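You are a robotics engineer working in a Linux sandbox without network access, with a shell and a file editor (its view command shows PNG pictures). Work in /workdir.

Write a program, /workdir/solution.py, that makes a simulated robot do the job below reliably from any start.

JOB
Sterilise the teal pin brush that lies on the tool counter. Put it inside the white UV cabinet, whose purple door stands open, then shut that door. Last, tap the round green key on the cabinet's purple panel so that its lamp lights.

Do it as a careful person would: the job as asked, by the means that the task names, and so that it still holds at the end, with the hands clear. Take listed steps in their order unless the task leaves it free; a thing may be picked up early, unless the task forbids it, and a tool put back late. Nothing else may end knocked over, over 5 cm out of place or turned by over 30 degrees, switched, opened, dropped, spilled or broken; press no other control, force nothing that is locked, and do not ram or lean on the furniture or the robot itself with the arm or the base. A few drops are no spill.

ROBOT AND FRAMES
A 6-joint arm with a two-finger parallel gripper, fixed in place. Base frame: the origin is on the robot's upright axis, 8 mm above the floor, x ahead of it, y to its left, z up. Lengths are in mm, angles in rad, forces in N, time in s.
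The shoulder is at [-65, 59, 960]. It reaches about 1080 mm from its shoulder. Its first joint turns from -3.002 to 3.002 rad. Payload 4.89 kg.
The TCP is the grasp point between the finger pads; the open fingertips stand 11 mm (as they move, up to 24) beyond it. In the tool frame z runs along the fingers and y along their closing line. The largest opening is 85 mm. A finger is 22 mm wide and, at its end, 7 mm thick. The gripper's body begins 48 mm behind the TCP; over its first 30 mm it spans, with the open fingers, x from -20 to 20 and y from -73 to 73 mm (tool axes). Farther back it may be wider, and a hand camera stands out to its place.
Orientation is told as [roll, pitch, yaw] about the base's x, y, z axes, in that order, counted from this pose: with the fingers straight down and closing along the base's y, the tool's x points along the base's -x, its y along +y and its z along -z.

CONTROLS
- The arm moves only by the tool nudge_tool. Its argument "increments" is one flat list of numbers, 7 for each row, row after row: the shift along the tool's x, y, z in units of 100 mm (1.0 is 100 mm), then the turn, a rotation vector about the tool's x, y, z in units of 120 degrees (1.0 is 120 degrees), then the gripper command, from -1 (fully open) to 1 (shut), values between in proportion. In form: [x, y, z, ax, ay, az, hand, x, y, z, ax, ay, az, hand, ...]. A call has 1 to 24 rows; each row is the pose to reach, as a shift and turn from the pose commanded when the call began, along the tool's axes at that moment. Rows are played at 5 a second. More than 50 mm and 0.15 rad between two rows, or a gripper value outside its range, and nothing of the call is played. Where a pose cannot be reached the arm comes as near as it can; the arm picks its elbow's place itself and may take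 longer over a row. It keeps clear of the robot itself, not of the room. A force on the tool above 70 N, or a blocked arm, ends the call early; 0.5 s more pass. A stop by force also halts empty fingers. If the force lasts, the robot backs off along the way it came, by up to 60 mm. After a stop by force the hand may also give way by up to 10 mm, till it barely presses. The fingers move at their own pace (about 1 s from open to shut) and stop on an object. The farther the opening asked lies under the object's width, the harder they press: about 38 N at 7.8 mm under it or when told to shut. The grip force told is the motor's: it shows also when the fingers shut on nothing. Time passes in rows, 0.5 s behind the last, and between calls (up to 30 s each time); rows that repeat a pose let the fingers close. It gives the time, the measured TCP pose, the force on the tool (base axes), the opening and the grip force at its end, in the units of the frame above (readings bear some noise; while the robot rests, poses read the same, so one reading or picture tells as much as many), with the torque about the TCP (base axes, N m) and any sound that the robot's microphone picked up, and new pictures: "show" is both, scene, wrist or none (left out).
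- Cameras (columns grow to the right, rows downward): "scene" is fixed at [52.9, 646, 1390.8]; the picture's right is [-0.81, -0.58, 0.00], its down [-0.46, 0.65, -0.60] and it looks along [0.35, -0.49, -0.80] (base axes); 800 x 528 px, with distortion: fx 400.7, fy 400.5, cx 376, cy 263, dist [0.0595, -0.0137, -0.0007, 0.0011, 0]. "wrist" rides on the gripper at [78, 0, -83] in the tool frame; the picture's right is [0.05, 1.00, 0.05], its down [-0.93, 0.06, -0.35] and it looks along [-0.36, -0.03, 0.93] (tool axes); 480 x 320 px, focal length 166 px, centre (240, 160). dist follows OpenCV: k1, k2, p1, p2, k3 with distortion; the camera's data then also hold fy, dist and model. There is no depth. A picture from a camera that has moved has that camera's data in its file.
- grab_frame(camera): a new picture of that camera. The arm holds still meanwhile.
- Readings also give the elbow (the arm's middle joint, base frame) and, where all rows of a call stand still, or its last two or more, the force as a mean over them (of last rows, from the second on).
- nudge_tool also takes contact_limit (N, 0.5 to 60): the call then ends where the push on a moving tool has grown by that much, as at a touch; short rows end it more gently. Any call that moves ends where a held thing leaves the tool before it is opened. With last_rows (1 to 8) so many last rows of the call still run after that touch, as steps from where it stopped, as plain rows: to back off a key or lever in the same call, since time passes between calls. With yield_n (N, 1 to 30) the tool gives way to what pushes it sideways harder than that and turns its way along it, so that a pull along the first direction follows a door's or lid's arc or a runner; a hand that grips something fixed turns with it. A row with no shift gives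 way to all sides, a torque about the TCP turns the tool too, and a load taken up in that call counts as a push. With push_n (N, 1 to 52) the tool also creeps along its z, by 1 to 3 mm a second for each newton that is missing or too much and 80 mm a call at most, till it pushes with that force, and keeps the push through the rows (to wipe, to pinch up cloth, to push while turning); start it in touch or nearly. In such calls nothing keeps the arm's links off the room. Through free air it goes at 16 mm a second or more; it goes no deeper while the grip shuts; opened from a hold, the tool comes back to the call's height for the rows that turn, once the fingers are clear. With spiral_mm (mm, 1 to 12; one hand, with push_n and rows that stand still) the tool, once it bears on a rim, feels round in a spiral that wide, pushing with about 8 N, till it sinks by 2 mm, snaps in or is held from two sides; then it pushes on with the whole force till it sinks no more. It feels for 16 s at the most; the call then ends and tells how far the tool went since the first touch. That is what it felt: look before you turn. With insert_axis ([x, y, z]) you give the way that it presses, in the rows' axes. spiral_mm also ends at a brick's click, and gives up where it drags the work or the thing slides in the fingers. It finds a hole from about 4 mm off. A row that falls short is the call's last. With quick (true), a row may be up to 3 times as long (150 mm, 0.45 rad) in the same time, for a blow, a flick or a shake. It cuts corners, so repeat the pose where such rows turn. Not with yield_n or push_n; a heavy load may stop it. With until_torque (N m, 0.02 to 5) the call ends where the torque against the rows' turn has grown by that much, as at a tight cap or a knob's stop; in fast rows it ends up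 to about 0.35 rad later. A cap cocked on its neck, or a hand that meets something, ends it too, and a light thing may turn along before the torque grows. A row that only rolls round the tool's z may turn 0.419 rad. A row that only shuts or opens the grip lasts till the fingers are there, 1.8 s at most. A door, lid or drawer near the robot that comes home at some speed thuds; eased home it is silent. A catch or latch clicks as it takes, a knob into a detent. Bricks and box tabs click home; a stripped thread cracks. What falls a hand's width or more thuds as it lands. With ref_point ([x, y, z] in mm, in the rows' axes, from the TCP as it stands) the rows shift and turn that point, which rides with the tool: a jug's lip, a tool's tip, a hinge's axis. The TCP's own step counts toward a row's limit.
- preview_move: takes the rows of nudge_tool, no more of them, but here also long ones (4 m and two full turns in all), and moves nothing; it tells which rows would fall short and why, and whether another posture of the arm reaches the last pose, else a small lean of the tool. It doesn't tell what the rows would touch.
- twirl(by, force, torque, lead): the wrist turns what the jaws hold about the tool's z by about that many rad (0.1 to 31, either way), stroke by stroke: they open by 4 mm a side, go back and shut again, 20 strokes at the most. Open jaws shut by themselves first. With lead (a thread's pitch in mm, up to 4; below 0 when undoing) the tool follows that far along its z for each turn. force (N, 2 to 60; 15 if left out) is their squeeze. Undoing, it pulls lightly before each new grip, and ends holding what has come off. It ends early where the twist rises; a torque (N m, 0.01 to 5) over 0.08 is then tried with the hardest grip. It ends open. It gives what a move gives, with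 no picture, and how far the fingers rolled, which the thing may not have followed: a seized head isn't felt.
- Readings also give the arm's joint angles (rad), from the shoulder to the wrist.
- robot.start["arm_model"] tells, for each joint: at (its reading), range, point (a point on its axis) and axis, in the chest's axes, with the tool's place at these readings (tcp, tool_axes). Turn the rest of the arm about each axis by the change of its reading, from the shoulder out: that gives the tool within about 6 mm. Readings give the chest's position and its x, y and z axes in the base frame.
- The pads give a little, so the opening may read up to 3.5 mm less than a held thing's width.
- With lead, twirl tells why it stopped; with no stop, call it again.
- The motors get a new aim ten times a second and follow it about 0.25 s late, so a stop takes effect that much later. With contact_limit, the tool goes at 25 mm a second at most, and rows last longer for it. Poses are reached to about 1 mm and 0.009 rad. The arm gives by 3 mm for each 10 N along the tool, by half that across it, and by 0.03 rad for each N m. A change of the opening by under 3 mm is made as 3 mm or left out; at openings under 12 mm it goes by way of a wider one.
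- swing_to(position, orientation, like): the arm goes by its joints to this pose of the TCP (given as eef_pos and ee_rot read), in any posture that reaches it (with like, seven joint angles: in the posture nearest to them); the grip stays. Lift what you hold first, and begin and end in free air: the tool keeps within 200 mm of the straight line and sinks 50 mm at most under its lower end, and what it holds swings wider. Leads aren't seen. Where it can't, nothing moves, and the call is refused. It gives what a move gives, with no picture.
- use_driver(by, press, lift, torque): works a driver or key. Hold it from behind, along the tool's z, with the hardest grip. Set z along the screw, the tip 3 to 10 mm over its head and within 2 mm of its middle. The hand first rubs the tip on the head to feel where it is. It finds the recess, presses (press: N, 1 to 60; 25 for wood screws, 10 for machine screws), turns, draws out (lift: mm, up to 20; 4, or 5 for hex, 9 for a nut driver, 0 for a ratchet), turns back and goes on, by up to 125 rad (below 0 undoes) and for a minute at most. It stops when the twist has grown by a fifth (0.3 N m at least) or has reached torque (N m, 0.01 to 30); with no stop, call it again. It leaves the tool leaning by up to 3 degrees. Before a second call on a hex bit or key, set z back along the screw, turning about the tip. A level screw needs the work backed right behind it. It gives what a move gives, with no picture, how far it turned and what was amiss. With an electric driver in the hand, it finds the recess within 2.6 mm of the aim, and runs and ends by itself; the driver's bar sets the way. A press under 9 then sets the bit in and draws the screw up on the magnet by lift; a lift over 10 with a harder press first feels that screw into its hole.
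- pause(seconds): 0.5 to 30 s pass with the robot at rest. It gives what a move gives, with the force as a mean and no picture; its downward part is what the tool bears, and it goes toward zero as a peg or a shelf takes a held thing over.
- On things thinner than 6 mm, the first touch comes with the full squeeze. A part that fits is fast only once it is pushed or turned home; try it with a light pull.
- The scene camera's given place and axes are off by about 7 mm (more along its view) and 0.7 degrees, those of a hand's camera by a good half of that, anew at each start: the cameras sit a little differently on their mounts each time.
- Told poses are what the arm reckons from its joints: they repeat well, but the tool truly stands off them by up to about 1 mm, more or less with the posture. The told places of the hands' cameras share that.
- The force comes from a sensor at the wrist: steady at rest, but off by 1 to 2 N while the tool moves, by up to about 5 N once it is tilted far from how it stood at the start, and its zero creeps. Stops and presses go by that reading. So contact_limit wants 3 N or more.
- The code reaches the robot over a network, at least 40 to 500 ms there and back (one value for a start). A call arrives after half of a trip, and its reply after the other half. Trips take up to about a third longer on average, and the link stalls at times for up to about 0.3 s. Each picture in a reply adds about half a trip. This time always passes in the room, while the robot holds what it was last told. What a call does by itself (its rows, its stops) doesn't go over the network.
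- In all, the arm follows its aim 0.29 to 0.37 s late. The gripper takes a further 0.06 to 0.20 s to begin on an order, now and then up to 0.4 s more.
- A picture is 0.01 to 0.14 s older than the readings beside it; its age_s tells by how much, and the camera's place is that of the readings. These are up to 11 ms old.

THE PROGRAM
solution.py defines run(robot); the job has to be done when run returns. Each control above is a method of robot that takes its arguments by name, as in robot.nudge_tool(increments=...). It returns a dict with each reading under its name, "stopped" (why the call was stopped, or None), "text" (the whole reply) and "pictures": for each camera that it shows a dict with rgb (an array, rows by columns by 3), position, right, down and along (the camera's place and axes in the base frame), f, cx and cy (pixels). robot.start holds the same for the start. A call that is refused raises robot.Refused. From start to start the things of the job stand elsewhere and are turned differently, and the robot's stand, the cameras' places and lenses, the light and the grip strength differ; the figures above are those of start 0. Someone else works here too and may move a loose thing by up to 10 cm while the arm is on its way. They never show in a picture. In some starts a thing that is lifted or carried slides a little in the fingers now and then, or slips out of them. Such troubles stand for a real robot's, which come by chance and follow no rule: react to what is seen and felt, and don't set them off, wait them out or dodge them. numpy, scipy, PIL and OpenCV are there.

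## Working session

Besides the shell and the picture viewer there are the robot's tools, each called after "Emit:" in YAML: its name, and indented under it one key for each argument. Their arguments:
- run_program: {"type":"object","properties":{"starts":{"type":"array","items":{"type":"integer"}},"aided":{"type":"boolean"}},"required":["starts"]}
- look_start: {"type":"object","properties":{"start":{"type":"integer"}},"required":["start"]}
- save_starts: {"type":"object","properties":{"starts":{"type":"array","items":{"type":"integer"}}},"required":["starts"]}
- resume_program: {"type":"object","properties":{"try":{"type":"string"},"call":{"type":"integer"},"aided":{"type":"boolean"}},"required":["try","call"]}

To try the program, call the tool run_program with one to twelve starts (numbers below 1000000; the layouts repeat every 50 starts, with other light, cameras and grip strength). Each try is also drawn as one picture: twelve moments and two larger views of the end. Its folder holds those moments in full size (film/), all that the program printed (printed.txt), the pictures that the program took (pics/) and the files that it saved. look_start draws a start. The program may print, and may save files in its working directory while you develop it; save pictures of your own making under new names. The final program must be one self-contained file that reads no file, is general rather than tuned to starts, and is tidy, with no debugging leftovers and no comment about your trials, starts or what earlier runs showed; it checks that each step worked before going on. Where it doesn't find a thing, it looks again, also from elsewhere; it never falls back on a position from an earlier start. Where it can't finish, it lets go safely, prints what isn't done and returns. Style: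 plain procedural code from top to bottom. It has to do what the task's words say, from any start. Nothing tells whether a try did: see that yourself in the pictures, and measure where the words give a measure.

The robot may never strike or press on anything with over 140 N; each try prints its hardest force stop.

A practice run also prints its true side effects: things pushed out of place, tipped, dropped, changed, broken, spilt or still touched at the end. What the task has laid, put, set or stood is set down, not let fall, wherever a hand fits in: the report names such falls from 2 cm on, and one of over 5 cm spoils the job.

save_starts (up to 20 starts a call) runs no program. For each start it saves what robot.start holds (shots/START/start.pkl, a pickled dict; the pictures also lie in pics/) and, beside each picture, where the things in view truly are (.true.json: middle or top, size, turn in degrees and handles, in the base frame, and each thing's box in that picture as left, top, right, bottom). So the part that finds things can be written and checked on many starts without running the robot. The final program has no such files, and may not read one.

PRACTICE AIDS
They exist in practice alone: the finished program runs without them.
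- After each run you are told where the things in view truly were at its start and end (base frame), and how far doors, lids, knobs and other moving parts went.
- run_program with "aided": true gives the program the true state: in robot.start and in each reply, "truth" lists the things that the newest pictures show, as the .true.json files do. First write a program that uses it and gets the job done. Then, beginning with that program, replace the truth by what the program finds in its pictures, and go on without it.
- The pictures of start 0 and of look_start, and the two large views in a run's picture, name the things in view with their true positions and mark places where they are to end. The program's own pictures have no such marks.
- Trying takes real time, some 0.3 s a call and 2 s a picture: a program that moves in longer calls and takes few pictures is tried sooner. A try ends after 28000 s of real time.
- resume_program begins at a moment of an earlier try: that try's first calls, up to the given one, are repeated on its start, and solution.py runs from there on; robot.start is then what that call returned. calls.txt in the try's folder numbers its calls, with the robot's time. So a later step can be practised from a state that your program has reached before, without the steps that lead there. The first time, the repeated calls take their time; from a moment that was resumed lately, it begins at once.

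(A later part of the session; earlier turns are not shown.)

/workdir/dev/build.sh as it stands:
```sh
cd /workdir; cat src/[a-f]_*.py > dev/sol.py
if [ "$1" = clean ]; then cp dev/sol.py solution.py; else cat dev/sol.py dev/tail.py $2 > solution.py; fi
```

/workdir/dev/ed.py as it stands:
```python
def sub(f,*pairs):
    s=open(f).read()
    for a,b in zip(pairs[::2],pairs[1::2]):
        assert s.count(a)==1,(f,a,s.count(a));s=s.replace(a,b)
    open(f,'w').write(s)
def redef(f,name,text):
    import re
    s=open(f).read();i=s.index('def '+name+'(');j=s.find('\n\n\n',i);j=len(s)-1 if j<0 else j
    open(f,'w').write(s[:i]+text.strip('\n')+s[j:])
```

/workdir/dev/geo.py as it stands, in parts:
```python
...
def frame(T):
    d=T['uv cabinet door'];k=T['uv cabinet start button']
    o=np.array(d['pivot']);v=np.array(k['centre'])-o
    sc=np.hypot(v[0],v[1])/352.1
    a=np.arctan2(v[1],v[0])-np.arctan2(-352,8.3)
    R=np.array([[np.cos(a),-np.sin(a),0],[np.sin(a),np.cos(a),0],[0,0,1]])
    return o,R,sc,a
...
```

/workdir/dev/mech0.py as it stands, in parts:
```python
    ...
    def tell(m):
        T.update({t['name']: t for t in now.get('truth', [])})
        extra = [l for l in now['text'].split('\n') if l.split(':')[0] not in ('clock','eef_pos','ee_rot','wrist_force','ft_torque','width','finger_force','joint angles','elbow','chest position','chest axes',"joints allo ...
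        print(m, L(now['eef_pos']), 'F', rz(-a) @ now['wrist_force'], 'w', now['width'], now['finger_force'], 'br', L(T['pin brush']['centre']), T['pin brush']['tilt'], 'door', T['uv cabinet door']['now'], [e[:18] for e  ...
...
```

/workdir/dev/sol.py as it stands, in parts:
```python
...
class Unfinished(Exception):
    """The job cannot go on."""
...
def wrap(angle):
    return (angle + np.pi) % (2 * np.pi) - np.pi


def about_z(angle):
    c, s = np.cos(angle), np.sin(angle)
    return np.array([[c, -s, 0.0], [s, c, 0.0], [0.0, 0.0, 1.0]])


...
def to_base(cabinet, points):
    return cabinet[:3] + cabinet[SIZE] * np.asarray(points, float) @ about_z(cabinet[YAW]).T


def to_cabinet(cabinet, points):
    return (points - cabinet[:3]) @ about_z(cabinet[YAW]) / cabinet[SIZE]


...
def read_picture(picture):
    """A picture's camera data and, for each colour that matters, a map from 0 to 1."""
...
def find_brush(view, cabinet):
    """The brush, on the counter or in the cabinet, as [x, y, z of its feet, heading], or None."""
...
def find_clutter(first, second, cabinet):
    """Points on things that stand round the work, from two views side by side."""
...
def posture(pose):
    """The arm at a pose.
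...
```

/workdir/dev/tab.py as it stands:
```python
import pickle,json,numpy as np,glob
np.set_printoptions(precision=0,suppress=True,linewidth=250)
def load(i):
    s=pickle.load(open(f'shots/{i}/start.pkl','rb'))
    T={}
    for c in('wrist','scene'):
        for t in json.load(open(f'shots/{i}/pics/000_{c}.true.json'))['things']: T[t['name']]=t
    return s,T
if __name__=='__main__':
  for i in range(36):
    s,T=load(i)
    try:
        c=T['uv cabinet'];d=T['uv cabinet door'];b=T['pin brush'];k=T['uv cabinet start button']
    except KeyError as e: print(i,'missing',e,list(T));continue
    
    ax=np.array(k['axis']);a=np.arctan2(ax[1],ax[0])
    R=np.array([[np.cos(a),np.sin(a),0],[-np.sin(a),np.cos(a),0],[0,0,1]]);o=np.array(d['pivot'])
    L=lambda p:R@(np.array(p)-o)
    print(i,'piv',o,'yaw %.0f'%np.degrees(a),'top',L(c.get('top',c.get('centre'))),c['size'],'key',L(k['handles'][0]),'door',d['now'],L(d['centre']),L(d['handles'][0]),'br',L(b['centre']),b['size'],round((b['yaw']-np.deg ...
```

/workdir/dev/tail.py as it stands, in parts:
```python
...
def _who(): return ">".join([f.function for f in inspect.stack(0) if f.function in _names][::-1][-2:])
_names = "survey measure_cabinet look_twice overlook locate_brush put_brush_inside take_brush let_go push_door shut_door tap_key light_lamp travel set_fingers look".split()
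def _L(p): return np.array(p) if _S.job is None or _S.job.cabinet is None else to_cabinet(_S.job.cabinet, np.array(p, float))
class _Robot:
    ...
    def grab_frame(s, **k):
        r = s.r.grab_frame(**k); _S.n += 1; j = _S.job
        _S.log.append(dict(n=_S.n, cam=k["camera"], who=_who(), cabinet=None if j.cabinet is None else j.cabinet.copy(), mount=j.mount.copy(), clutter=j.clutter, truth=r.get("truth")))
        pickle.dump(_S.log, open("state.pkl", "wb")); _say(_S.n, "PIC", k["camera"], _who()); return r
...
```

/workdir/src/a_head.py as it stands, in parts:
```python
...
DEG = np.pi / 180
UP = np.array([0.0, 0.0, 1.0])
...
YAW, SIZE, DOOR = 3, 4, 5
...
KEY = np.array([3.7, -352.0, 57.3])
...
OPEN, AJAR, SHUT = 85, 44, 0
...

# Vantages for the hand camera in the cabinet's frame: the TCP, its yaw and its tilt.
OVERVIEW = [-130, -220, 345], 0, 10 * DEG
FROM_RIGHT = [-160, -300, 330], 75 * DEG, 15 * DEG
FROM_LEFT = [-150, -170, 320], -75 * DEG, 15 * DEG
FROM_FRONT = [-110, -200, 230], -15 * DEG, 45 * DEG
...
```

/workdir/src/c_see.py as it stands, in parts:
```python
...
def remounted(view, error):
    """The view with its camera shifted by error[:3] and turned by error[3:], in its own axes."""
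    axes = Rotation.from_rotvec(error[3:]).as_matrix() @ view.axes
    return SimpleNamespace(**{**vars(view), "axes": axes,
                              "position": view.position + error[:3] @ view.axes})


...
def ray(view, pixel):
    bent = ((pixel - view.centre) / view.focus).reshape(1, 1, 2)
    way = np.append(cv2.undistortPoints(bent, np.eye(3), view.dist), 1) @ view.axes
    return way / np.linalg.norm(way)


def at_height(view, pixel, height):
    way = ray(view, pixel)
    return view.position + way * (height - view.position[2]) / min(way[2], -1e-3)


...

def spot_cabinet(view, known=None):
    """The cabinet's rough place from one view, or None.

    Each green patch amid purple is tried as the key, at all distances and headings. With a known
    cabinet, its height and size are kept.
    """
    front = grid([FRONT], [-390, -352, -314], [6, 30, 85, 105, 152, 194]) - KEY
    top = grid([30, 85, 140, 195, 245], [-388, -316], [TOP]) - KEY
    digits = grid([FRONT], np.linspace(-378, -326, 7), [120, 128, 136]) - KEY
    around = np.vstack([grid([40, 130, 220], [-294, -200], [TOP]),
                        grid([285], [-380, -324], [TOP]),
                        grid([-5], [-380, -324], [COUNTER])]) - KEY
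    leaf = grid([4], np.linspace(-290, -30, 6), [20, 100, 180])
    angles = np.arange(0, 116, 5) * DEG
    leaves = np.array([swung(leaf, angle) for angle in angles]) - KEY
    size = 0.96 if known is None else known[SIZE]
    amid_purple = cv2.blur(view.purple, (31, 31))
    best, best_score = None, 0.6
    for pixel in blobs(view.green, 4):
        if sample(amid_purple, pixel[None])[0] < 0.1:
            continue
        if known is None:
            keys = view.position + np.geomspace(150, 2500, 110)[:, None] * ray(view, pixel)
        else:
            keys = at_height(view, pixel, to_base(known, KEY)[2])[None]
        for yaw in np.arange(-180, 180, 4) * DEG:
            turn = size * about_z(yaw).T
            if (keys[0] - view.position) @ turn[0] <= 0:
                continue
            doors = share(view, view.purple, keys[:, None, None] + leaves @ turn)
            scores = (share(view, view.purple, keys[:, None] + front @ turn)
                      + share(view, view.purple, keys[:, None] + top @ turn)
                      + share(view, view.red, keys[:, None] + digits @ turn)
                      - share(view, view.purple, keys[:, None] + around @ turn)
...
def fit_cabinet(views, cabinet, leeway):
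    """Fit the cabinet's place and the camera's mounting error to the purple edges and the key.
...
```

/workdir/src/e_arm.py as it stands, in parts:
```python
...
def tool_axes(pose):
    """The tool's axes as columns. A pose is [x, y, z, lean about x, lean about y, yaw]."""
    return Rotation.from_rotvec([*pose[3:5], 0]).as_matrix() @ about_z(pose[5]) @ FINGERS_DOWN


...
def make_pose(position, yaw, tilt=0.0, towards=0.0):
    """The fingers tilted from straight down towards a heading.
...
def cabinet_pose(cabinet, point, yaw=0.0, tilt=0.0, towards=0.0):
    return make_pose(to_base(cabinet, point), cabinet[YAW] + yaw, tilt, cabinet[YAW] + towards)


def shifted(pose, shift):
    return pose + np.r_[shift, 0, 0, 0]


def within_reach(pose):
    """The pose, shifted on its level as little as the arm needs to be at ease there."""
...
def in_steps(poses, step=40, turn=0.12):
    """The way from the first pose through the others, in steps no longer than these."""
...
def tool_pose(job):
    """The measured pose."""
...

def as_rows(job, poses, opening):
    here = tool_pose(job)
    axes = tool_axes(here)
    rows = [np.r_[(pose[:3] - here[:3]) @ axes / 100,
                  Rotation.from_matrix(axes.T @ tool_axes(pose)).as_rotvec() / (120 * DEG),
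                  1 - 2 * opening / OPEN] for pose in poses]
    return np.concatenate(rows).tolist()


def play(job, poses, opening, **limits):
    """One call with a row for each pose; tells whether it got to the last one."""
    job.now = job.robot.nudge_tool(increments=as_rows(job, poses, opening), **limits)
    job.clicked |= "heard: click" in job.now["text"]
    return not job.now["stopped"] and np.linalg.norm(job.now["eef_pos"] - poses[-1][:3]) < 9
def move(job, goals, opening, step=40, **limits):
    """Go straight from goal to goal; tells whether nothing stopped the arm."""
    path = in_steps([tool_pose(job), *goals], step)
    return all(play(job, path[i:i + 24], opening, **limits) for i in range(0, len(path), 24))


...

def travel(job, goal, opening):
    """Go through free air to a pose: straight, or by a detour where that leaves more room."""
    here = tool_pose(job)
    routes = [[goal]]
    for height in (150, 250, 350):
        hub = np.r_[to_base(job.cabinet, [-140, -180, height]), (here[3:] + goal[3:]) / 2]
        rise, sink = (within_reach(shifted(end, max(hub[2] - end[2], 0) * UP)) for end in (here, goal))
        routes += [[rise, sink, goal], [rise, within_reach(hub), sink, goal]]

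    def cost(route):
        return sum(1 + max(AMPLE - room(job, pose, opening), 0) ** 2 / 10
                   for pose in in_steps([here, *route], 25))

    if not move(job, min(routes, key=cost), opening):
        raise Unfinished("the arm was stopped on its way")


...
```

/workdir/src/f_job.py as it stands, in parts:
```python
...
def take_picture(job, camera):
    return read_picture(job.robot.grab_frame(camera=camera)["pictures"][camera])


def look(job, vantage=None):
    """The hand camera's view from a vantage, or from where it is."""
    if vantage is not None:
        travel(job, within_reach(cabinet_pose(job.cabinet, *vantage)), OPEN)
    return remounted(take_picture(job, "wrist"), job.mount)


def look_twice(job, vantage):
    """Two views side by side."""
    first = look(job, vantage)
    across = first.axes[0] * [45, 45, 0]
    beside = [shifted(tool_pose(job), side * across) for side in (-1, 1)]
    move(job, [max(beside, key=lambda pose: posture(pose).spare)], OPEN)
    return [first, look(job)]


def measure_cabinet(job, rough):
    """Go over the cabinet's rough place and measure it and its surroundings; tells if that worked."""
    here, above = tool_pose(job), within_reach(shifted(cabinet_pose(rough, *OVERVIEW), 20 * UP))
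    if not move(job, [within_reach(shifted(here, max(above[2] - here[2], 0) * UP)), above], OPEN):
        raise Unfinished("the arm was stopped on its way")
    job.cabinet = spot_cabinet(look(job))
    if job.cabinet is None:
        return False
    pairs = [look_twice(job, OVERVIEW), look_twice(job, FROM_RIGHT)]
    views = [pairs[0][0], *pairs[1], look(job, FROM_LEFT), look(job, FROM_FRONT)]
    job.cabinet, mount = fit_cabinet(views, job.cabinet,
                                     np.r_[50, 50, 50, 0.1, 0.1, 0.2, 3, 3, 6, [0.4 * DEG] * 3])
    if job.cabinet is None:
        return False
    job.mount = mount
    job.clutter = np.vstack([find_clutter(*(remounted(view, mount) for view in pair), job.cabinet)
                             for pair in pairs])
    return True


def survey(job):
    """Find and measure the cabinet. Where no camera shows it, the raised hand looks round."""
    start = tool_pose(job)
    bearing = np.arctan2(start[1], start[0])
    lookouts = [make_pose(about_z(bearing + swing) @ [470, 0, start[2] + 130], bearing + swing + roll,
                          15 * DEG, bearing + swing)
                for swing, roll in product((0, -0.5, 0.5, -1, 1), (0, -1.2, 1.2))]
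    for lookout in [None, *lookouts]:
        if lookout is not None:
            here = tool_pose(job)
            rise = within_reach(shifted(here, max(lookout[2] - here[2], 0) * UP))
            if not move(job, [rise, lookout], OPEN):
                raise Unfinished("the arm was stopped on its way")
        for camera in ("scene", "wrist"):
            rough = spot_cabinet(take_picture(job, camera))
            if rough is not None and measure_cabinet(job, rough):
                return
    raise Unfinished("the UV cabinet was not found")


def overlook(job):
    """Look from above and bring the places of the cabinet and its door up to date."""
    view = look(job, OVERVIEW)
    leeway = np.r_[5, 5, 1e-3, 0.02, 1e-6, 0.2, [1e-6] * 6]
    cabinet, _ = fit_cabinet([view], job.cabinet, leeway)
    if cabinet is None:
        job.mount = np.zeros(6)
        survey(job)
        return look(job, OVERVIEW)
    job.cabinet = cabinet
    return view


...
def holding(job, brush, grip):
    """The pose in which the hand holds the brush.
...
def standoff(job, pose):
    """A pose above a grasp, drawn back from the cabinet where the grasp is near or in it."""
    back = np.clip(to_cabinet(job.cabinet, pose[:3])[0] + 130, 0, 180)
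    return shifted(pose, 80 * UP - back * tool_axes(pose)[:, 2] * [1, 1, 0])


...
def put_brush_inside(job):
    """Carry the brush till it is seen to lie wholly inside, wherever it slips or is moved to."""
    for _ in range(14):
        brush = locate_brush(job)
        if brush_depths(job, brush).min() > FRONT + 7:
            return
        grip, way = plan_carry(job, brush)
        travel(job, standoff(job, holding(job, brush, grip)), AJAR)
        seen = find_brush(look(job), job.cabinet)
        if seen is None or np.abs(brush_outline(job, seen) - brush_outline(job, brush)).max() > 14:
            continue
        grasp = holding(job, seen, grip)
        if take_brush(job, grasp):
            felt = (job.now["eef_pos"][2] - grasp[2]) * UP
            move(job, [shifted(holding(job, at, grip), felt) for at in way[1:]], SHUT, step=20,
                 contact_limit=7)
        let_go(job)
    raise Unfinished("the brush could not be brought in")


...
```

View /workdir/runs/009_start29/film.png

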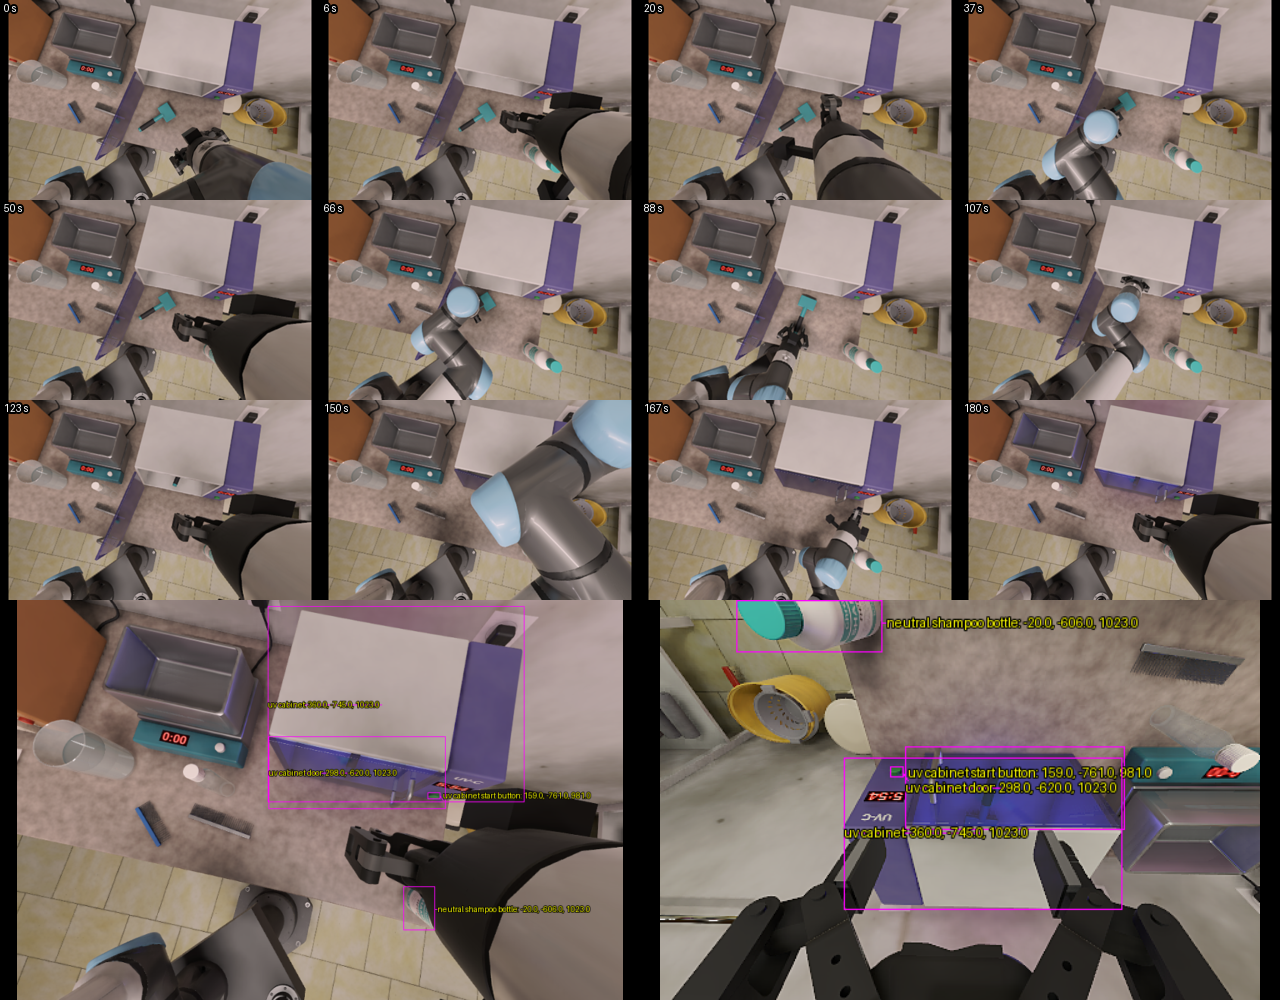

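```bash
cd /workdir && python3 - <<'E'
import sys;sys.path.insert(0,'dev')
from ed import *
sub('src/a_head.py','''# Vantages for''','''# The height at which the hand crosses the work before it has been measured.
HIGH_UP = 1290.0

# Vantages for''','OVERVIEW = [','FROM_AFAR = [-210, -220, 345], 0, 18 * DEG\nOVERVIEW = [')
redef('src/e_arm.py','as_rows','''
def as_rows(job, poses, opening):
    here = tool_pose(job)
    axes = tool_axes(here)
    rows = []
    for pose in poses:
        turn = Rotation.from_matrix(tool_axes(pose) @ axes.T).as_rotvec()
        if turn[2] * (pose[5] - here[5]) < -1:  # more than half a turn
            turn *= 1 - 2 * np.pi / np.linalg.norm(turn)
        rows += [(pose[:3] - here[:3]) @ axes / 100, turn @ axes / (120 * DEG),
                 [1 - 2 * opening / OPEN]]
    return np.concatenate(rows).tolist()
''')
sub('src/e_arm.py','''def travel(job, goal, opening):
''','''def move_freely(job, goals, opening):
    """A move on which nothing is to be met; tells whether the arm got there."""
    arrived = move(job, goals, opening)
    if job.now["stopped"]:
        raise Unfinished("the arm met something on its way")
    return arrived


def fly_over(job, pose):
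    """Rise high up, then cross to above a pose, all within easy reach."""
    here = tool_pose(job)
    height = max(HIGH_UP, here[2], pose[2])
    way = in_steps([here, *(shifted(end, (height - end[2]) * UP) for end in (here, pose))], 75, 0.35)
    move_freely(job, [within_reach(step) for step in [here, *way]], OPEN)


def travel(job, goal, opening):
''','''    if not move(job, min(routes, key=cost), opening):
        raise Unfinished("the arm was stopped on its way")
''','''    return move_freely(job, min(routes, key=cost), opening)
''')
redef('src/f_job.py','measure_cabinet','''
def measure_cabinet(job, rough):
    """Close in on the cabinet's rough place, and measure it and what stands round it.

    Tells whether that worked.
    """
    job.mount = np.zeros(6)
    fly_over(job, cabinet_pose(rough, *FROM_AFAR))
    job.cabinet = spot_cabinet(look(job))
    if job.cabinet is None:
        return False
    above = look_twice(job, OVERVIEW)
    job.cabinet = spot_cabinet(above[0], otherwise=job.cabinet)
    right = look_twice(job, FROM_RIGHT)
    views = [above[0], *right, look(job, FROM_LEFT), look(job, FROM_FRONT)]
    leeway = np.r_[50, 50, 50, 0.1, 0.1, 0.2, 3, 3, 6, [0.4 * DEG] * 3]
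    job.cabinet, job.mount = fit_cabinet(views, job.cabinet, leeway)
    if job.cabinet is None:
        return False
    job.clutter = np.vstack([find_clutter(*(remounted(view, job.mount) for view in pair), job.cabinet)
                             for pair in (above, right)])
    return True
''')
redef('src/f_job.py','survey','''
def survey(job):
    """Find and measure the cabinet. Where no camera shows it, the raised hand looks round."""
    lookouts = [make_pose(about_z(bearing) @ [520, 0, HIGH_UP], bearing + turn, 15 * DEG, bearing + turn)
                for turn, bearing in product((0, 0.8, -0.8), (0, -0.55, -1.1, 0.6, 1.2))]
    for lookout in [None, *lookouts]:
        if lookout is not None:
            fly_over(job, lookout)
        for camera in ("scene", "wrist"):
            rough = spot_cabinet(take_picture(job, camera))
            if rough is not None and measure_cabinet(job, rough):
                return
    raise Unfinished("the UV cabinet was not found")
''')
sub('src/f_job.py','''        job.mount = np.zeros(6)
        survey(job)''','''        survey(job)''',
'''    move(job, [max(beside''','''    move_freely(job, [max(beside''',
'''        travel(job, standoff(job, holding(job, brush, grip)), AJAR)
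        seen = find_brush(look(job), job.cabinet)
''','''        grasp = holding(job, brush, grip)
        above = standoff(job, grasp)
        if not (travel(job, above, AJAR) and move(job, [(above + grasp) / 2], AJAR, contact_limit=5)):
            continue
        seen = find_brush(look(job), job.cabinet)
''')
sub('src/c_see.py','''def spot_cabinet(view, known=None):
    """The cabinet's rough place from one view, or None.

    Each green patch amid purple is tried as the key, at all distances and headings. With a known
    cabinet, its height and size are kept.
    """''','''def spot_cabinet(view, otherwise=None):
    """The cabinet's rough place, if the view shows it.

    Each green patch amid purple is tried as the key, at all distances and headings. One view cannot
    tell the size, so a middling one is assumed.
    """''','    size = 0.96 if known is None else known[SIZE]\n','    size = 0.96\n','best, best_score = None, 0.6','best, best_score = otherwise, 0.6',
'''        if known is None:
            keys = view.position + np.geomspace(150, 2500, 110)[:, None] * ray(view, pixel)
        else:
            keys = at_height(view, pixel, to_base(known, KEY)[2])[None]
''','''        keys = view.position + np.geomspace(150, 2500, 110)[:, None] * ray(view, pixel)
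''')
sub('dev/tail.py','travel set_fingers','travel fly_over set_fingers','mount=j.mount.copy()','mount=j.mount')
E
sh dev/build.sh
```

```text
(no output)
```

Emit:
save_starts:
  starts: [50,59,61,62,64,65,66,68,71,73,79,111,114,123,129,161,164,173,179,109]

```text
shots/50: start.pkl, pics/000_scene.true.json, pics/000_wrist.true.json
shots/59: start.pkl, pics/000_scene.true.json, pics/000_wrist.true.json
shots/61: start.pkl, pics/000_scene.true.json, pics/000_wrist.true.json
shots/62: start.pkl, pics/000_scene.true.json, pics/000_wrist.true.json
shots/64: start.pkl, pics/000_scene.true.json, pics/000_wrist.true.json
shots/65: start.pkl, pics/000_scene.true.json, pics/000_wrist.true.json
shots/66: start.pkl, pics/000_scene.true.json, pics/000_wrist.true.json
shots/68: start.pkl, pics/000_scene.true.json, pics/000_wrist.true.json
shots/71: start.pkl, pics/000_scene.true.json, pics/000_wrist.true.json
shots/73: start.pkl, pics/000_scene.true.json, pics/000_wrist.true.json
shots/79: start.pkl, pics/000_scene.true.json, pics/000_wrist.true.json
shots/111: start.pkl, pics/000_scene.true.json, pics/000_wrist.true.json
shots/114: start.pkl, pics/000_scene.true.json, pics/000_wrist.true.json
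shots/123: start.pkl, pics/000_scene.true.json, pics/000_wrist.true.json
shots/129: start.pkl, pics/000_scene.true.json, pics/000_wrist.true.json
shots/161: start.pkl, pics/000_scene.true.json, pics/000_wrist.true.json
shots/164: start.pkl, pics/000_scene.true.json, pics/000_wrist.true.json
shots/173: start.pkl, pics/000_scene.true.json, pics/000_wrist.true.json
shots/179: start.pkl, pics/000_scene.true.json, pics/000_wrist.true.json
shots/109: start.pkl, pics/000_scene.true.json, pics/000_wrist.true.json
```

Emit:
save_starts:
  starts: [51,52,53,54,55,56,57,58,60,63,67,69,70,72,74,76,78,82,84,85]

```text
shots/51: start.pkl, pics/000_scene.true.json, pics/000_wrist.true.json
shots/52: start.pkl, pics/000_scene.true.json, pics/000_wrist.true.json
shots/53: start.pkl, pics/000_scene.true.json, pics/000_wrist.true.json
shots/54: start.pkl, pics/000_scene.true.json, pics/000_wrist.true.json
shots/55: start.pkl, pics/000_scene.true.json, pics/000_wrist.true.json
shots/56: start.pkl, pics/000_scene.true.json, pics/000_wrist.true.json
shots/57: start.pkl, pics/000_scene.true.json, pics/000_wrist.true.json
shots/58: start.pkl, pics/000_scene.true.json, pics/000_wrist.true.json
shots/60: start.pkl, pics/000_scene.true.json, pics/000_wrist.true.json
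shots/63: start.pkl, pics/000_scene.true.json, pics/000_wrist.true.json
shots/67: start.pkl, pics/000_scene.true.json, pics/000_wrist.true.json
shots/69: start.pkl, pics/000_scene.true.json, pics/000_wrist.true.json
shots/70: start.pkl, pics/000_scene.true.json, pics/000_wrist.true.json
shots/72: start.pkl, pics/000_scene.true.json, pics/000_wrist.true.json
shots/74: start.pkl, pics/000_scene.true.json, pics/000_wrist.true.json
shots/76: start.pkl, pics/000_scene.true.json, pics/000_wrist.true.json
shots/78: start.pkl, pics/000_scene.true.json, pics/000_wrist.true.json
shots/82: start.pkl, pics/000_scene.true.json, pics/000_wrist.true.json
shots/84: start.pkl, pics/000_scene.true.json, pics/000_wrist.true.json
shots/85: start.pkl, pics/000_scene.true.json, pics/000_wrist.true.json
```

```bash
cd /workdir && cat > dev/t6.py <<'E'
from geo import load,frame
import time,sys,os
import sol
from sol import *
np.set_printoptions(precision=0)
rec=[]
sol.move_freely=lambda job,goals,o:rec.append(in_steps([tool_pose(job),*goals],10))
for i in sorted(map(int,os.listdir('shots'))):
    s,T=load(i)
    try: o,R,sc,a=frame(T)
    except KeyError: T=load(i%50)[1];o,R,sc,a=frame(T)
    true=np.r_[o,a,sc,T['uv cabinet door']['now']*DEG]
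    job=SimpleNamespace(now=s,cabinet=true,clutter=np.zeros((0,3)))
    c=spot_cabinet(read_picture(s['pictures']['scene']));w=spot_cabinet(read_picture(s['pictures']['wrist']))
    f=lambda cab:None if cab is None else ((to_cabinet(true,to_base(cab,[-210,-220,345]))-[-210,-220,345]).round().astype(int).tolist(),round(wrap(cab[3]-a)/DEG))
    r=c if c is not None else w
    t=time.time();fly_over(job,cabinet_pose(r,*FROM_AFAR) if r is not None else make_pose([520,0,HIGH_UP],0,15*DEG,0));t=time.time()-t
    P=rec[-1];sp=[posture(p).spare for p in P];B=np.vstack([posture(p).balls for p in P]);q=to_cabinet(true,B[:,:3])
    cup=(np.hypot(np.maximum(167-q[:,0],0),np.maximum(606-q[:,2],0))*sc-B[:,3]).min()
    e=f(c)
    if e is None or np.abs(e[0]).max()>100 or abs(e[1])>6 or min(sp)<10 or cup<100 or (w is not None and np.abs(f(w)[0]).max()>60):
        print(i,'start',to_cabinet(true,P[0][:3]),e,f(w),'spare %.0f min %.0f'%(posture(tool_pose(job)).spare,min(sp)),'cup %.0f'%cup,'end',to_cabinet(true,P[-1][:3]),'%.1fs'%t)
E
python3 dev/t6.py
```

```text
2 start [-129. -254.  258.] ([56, 48, -22], -16) ([25, -32, -27], 4) spare 186 min 114 cup 258 end [-154. -172.  344.] 0.0s
11 start [-109. -501.  326.] ([15, -9, -61], 2) ([5, 19, -22], 2) spare -19 min -13 cup 178 end [-195. -229.  479.] 0.0s
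14 start [  19. -641.  217.] ([-3, 14, 3], -1) None spare 2 min -11 cup 119 end [-192. -188.  378.] 0.4s
15 start [-541. -188.  366.] None None spare 214 min 106 cup 292 end [-176.   13.  519.] 0.0s
23 start [-606. -272.  266.] ([53, 16, -37], 0) None spare -4 min 2 cup 291 end [-157. -204.  523.] 0.0s
27 start [-356.  -61.  276.] ([117, -37, -46], -1) None spare 258 min 122 cup 233 end [ -93. -257.  519.] 0.0s
50 start [-267. -194.  345.] None ([30, 2, -21], -1) spare 202 min 136 cup 313 end [-180. -218.  520.] 0.0s
59 start [-210. -224.  343.] ([105, -35, -18], 0) ([18, -14, -27], 0) spare 199 min 98 cup 250 end [-105. -255.  484.] 0.0s
60 start [-561.  -67.  305.] ([110, -5, -56], 0) None spare 187 min 143 cup 241 end [-100. -225.  519.] 0.0s
65 start [ 10. 145. 364.] ([87, -27, -52], 1) None spare 211 min 42 cup 92 end [-123. -247.  519.] 0.0s
66 start [ 153. -614.  211.] ([-23, -7, 24], -1) None spare -0 min 4 cup 75 end [-233. -227.  369.] 0.1s
79 start [-259. -603.  216.] ([72, -49, -178], -2) None spare 1 min 3 cup 257 end [-124. -283.  364.] 0.2s
85 start [-486.  -48.  298.] None None spare 189 min 61 cup 319 end [-134. -481.  354.] 0.0s
109 start [-227.   74.  266.] ([111, 20, -52], 0) None spare 74 min 68 cup 244 end [ -99. -200.  484.] 0.0s
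111 start [-286. -209.  362.] ([102, -13, -48], -2) ([2, -51, -20], 10) spare 129 min 48 cup 253 end [-108. -233.  479.] 0.0s
161 start [-128. -511.  258.] ([49, -75, -189], -2) None spare -36 min -29 cup 185 end [-161. -295.  479.] 0.0s
164 start [-221. -357.  319.] ([40, -51, -114], -1) ([19, 0, -13], -1) spare -20 min -12 cup 243 end [-129. -253.  378.] 0.1s
173 start [-444. -250.  375.] ([35, 2, -138], 0) ([22, -22, -18], 4) spare 105 min 43 cup 308 end [-175. -218.  523.] 0.0s
179 start [-297. -304.  217.] ([41, -7, -112], 2) None spare -37 min -29 cup 302 end [-113. -226.  364.] 0.0s
```

```bash
cd /workdir && python3 - <<'E'
import sys;sys.path.insert(0,'dev')
from ed import *
redef('src/e_arm.py','fly_over','''
def fly_over(job, pose):
    """Rise high up, drawing in from what may hang above, and cross to over a pose."""
    here = tool_pose(job)
    rise = max(HIGH_UP, here[2], pose[2]) - here[2]
    inward = -here[:3] * [1, 1, 0] / np.hypot(*here[:2])
    way = in_steps([here, shifted(here, rise / 2 * UP), shifted(here, rise * (UP + inward / 3)),
                    shifted(pose, (here[2] + rise - pose[2]) * UP)], 75, 0.35)
    move_freely(job, [within_reach(step) for step in [here, *way]], OPEN)
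''')
E
sh dev/build.sh
cat > dev/sum.sh <<'E'
for d in "$@"; do echo "== $d"; grep -E "spot|STOP|reach,|fall short|None|glow|touch in|clutter|find_brush" $d/tell.txt | sed 's/stopped in row \([0-9]*\): the force on the tool changed.*/force r\1/; s/put_brush_inside/pbi/; s/ [0-9.]*s$//; s/^ *//; s/  */ /g; s/find_brush/br/; s/spot_cabinet/spot/; s/size 0.960 //' | cut -c1-150 | tr '\n' '|'; echo; done
E
```

```text
(no output)
```

Emit:
run_program:
  starts: [14,79,161,179,66,85]

```text
start 14: the program ran to its end; ended at 146 s after 74 calls; force stops 0; side effects: none; picture: runs/012_start14/film.png
truly, at the start (base frame, mm): pin brush middle [194.0, -500.0, 923.0], turned -67.0 degrees; uv cabinet top [247.0, -817.0, 916.0], turned -177.0 degrees; uv cabinet door middle [405.0, -528.0, 1010.0], turned to 99.1 degrees (shut 0.0, open 105.0); uv cabinet start button middle [40.0, -709.0, 968.0], slid to -0.0 (shut 0.0, open 4.0); uv cabinet middle [201.0, -830.0, 1009.0], turned -177.0 degrees; uv cabinet cord middle [23.0, -1022.0, 938.0]
truly, at the end (base frame, mm): uv cabinet door middle [237.0, -696.0, 1010.0], turned to 0.0 degrees (shut 0.0, open 105.0); uv cabinet start button middle [40.0, -709.0, 968.0], slid to -0.0 (shut 0.0, open 4.0); uv cabinet middle [201.0, -830.0, 1009.0], turned -177.0 degrees
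truly, parts that move: uv cabinet door turns from 0 (shut) to 105 (open) degrees: 99.1 at the start, -0 to 99.1 on the way, 0 at the end; uv cabinet start button slides from 0 (shut) to 4 (open) mm: -0 at the start, -0 to -0 on the way, -0 at the end; ultrasonic bath button slides from 0 (shut) to 4 (open) mm: -0 at the start, -0 to -0 on the way, -0 at the end
Done: the brush is inside, the door is shut and the lamp is lit.

start 79: the program ran to its end; ended at 28 s after 17 calls; force stops 0; side effects: none; picture: runs/012_start79/film.png
truly, at the start (base frame, mm): pin brush middle [230.0, -471.0, 935.0], turned -91.0 degrees; uv cabinet door middle [312.0, -382.0, 1023.0], turned to 98.6 degrees (shut 0.0, open 105.0); uv cabinet start button middle [159.0, -761.0, 981.0], slid to -0.0 (shut 0.0, open 4.0); neutral shampoo bottle middle [-20.0, -606.0, 1023.0], turned 156.0 degrees
truly, at the end (base frame, mm): pin brush middle [230.0, -471.0, 935.0], turned -91.0 degrees; uv cabinet top [386.0, -705.0, 929.0], turned -136.0 degrees; uv cabinet door middle [312.0, -382.0, 1023.0], turned to 98.6 degrees (shut 0.0, open 105.0); uv cabinet start button middle [159.0, -761.0, 981.0], slid to -0.0 (shut 0.0, open 4.0); neutral shampoo bottle middle [-20.0, -606.0, 1023.0], turned 156.0 degrees; uv cabinet middle [360.0, -745.0, 1023.0], turned -136.0 degrees
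truly, parts that move: uv cabinet door turns from 0 (shut) to 105 (open) degrees: 98.6 at the start, 98.6 to 98.6 on the way, 98.6 at the end; uv cabinet start button slides from 0 (shut) to 4 (open) mm: -0 at the start, -0 to -0 on the way, -0 at the end; ultrasonic bath button slides from 0 (shut) to 4 (open) mm: -0 at the start, -0 to -0 on the way, -0 at the end
Not done: put the brush inside, shut the door, light the lamp (the hand has no free way into the cabinet).

start 161: the program ran to its end; ended at 135 s after 72 calls; force stops 0; side effects: none; picture: runs/012_start161/film.png
truly, at the start (base frame, mm): pin brush middle [267.0, -522.0, 856.0], turned -1.0 degrees; uv cabinet door middle [450.0, -519.0, 937.0], turned to 93.9 degrees (shut 0.0, open 105.0); uv cabinet start button middle [117.0, -670.0, 898.0], slid to -0.0 (shut 0.0, open 4.0); uv cabinet middle [259.0, -790.0, 936.0], turned 180.0 degrees
truly, at the end (base frame, mm): uv cabinet door middle [299.0, -668.0, 937.0], turned to 0.0 degrees (shut 0.0, open 105.0); uv cabinet start button middle [117.0, -670.0, 898.0], slid to -0.0 (shut 0.0, open 4.0); uv cabinet middle [259.0, -790.0, 936.0], turned 180.0 degrees
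truly, parts that move: uv cabinet door turns from 0 (shut) to 105 (open) degrees: 93.9 at the start, -0 to 93.9 on the way, 0 at the end; uv cabinet start button slides from 0 (shut) to 4 (open) mm: -0 at the start, -0 to -0 on the way, -0 at the end; ultrasonic bath button slides from 0 (shut) to 4 (open) mm: -0 at the start, -0 to -0 on the way, -0 at the end; bowl cupboard door turns from 0 (shut) to 105 (open) degrees: 0 at the start, 0 to 0 on the way, 0 at the end
Done: the brush is inside, the door is shut and the lamp is lit.

start 179: the program ran to its end; ended at 207 s after 132 calls; force stops 0; side effects: none; picture: runs/012_start179/film.png
truly, at the start (base frame, mm): pin brush middle [230.0, -471.0, 935.0], turned -91.0 degrees; uv cabinet top [386.0, -705.0, 929.0], turned -136.0 degrees; uv cabinet door middle [312.0, -382.0, 1023.0], turned to 98.6 degrees (shut 0.0, open 105.0); uv cabinet start button middle [159.0, -761.0, 981.0], slid to -0.0 (shut 0.0, open 4.0)
truly, at the end (base frame, mm): pin brush middle [374.0, -716.0, 946.0], turned -55.0 degrees; uv cabinet door middle [302.0, -624.0, 1023.0], turned to 0.0 degrees (shut 0.0, open 105.0); uv cabinet start button middle [164.0, -766.0, 981.0], slid to -0.0 (shut 0.0, open 4.0); uv cabinet middle [365.0, -749.0, 1023.0], turned -135.0 degrees
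truly, parts that move: uv cabinet door turns from 0 (shut) to 105 (open) degrees: 98.6 at the start, 0 to 98.6 on the way, 0 at the end; uv cabinet start button slides from 0 (shut) to 4 (open) mm: -0 at the start, -0 to -0 on the way, -0 at the end; ultrasonic bath button slides from 0 (shut) to 4 (open) mm: -0 at the start, -0 to -0 on the way, -0 at the end
Done: the brush is inside, the door is shut and the lamp is lit.

start 66: the program ran to its end; ended at 172 s after 79 calls; force stops 0; side effects: none; picture: runs/012_start66/film.png
truly, at the start (base frame, mm): pin brush middle [312.0, -475.0, 954.0], turned -144.0 degrees; uv cabinet top [402.0, -748.0, 947.0], turned 179.0 degrees; uv cabinet door middle [596.0, -463.0, 1044.0], turned to 102.7 degrees (shut 0.0, open 105.0); uv cabinet start button middle [197.0, -622.0, 1000.0], slid to -0.0 (shut 0.0, open 4.0); uv cabinet plug middle [141.0, -984.0, 1075.0], turned 179.0 degrees; uv cabinet cord middle [157.0, -944.0, 969.0]; uv cabinet middle [354.0, -758.0, 1043.0], turned 179.0 degrees
truly, at the end (base frame, mm): uv cabinet door middle [401.0, -623.0, 1044.0], turned to 0.0 degrees (shut 0.0, open 105.0); uv cabinet start button middle [197.0, -622.0, 1000.0], slid to -0.0 (shut 0.0, open 4.0); uv cabinet middle [354.0, -758.0, 1043.0], turned 179.0 degrees
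truly, parts that move: uv cabinet door turns from 0 (shut) to 105 (open) degrees: 102.7 at the start, -0 to 102.7 on the way, 0 at the end; uv cabinet start button slides from 0 (shut) to 4 (open) mm: -0 at the start, -0 to -0 on the way, -0 at the end
Done: the brush is inside, the door is shut and the lamp is lit.

start 85: the program ran to its end; ended at 149 s after 76 calls; force stops 0; side effects: none; picture: runs/012_start85/film.png
truly, at the start (base frame, mm): pin brush middle [444.0, 322.0, 939.0], turned 141.0 degrees; uv cabinet top [787.0, 334.0, 933.0], turned -90.0 degrees; uv cabinet door middle [506.0, 528.0, 1030.0], turned to 105.0 degrees (shut 0.0, open 105.0); uv cabinet start button middle [666.0, 131.0, 986.0], slid to -0.0 (shut 0.0, open 4.0); coarse comb middle [444.0, 609.0, 925.0], turned 106.0 degrees
truly, at the end (base frame, mm): uv cabinet door middle [664.0, 332.0, 1028.0], turned to 0.0 degrees (shut 0.0, open 105.0); uv cabinet start button middle [666.0, 131.0, 985.0], slid to -0.0 (shut 0.0, open 4.0); uv cabinet middle [797.0, 287.0, 1027.0], turned -91.0 degrees
truly, parts that move: uv cabinet door turns from 0 (shut) to 105 (open) degrees: 105 at the start, -0 to 105 on the way, 0 at the end; uv cabinet start button slides from 0 (shut) to 4 (open) mm: -0 at the start, -0 to -0 on the way, -0 at the end; ultrasonic bath button slides from 0 (shut) to 4 (open) mm: -0 at the start, -0 to -0 on the way, -0 at the end
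Done: the brush is inside, the door is shut and the lamp is lit.
```

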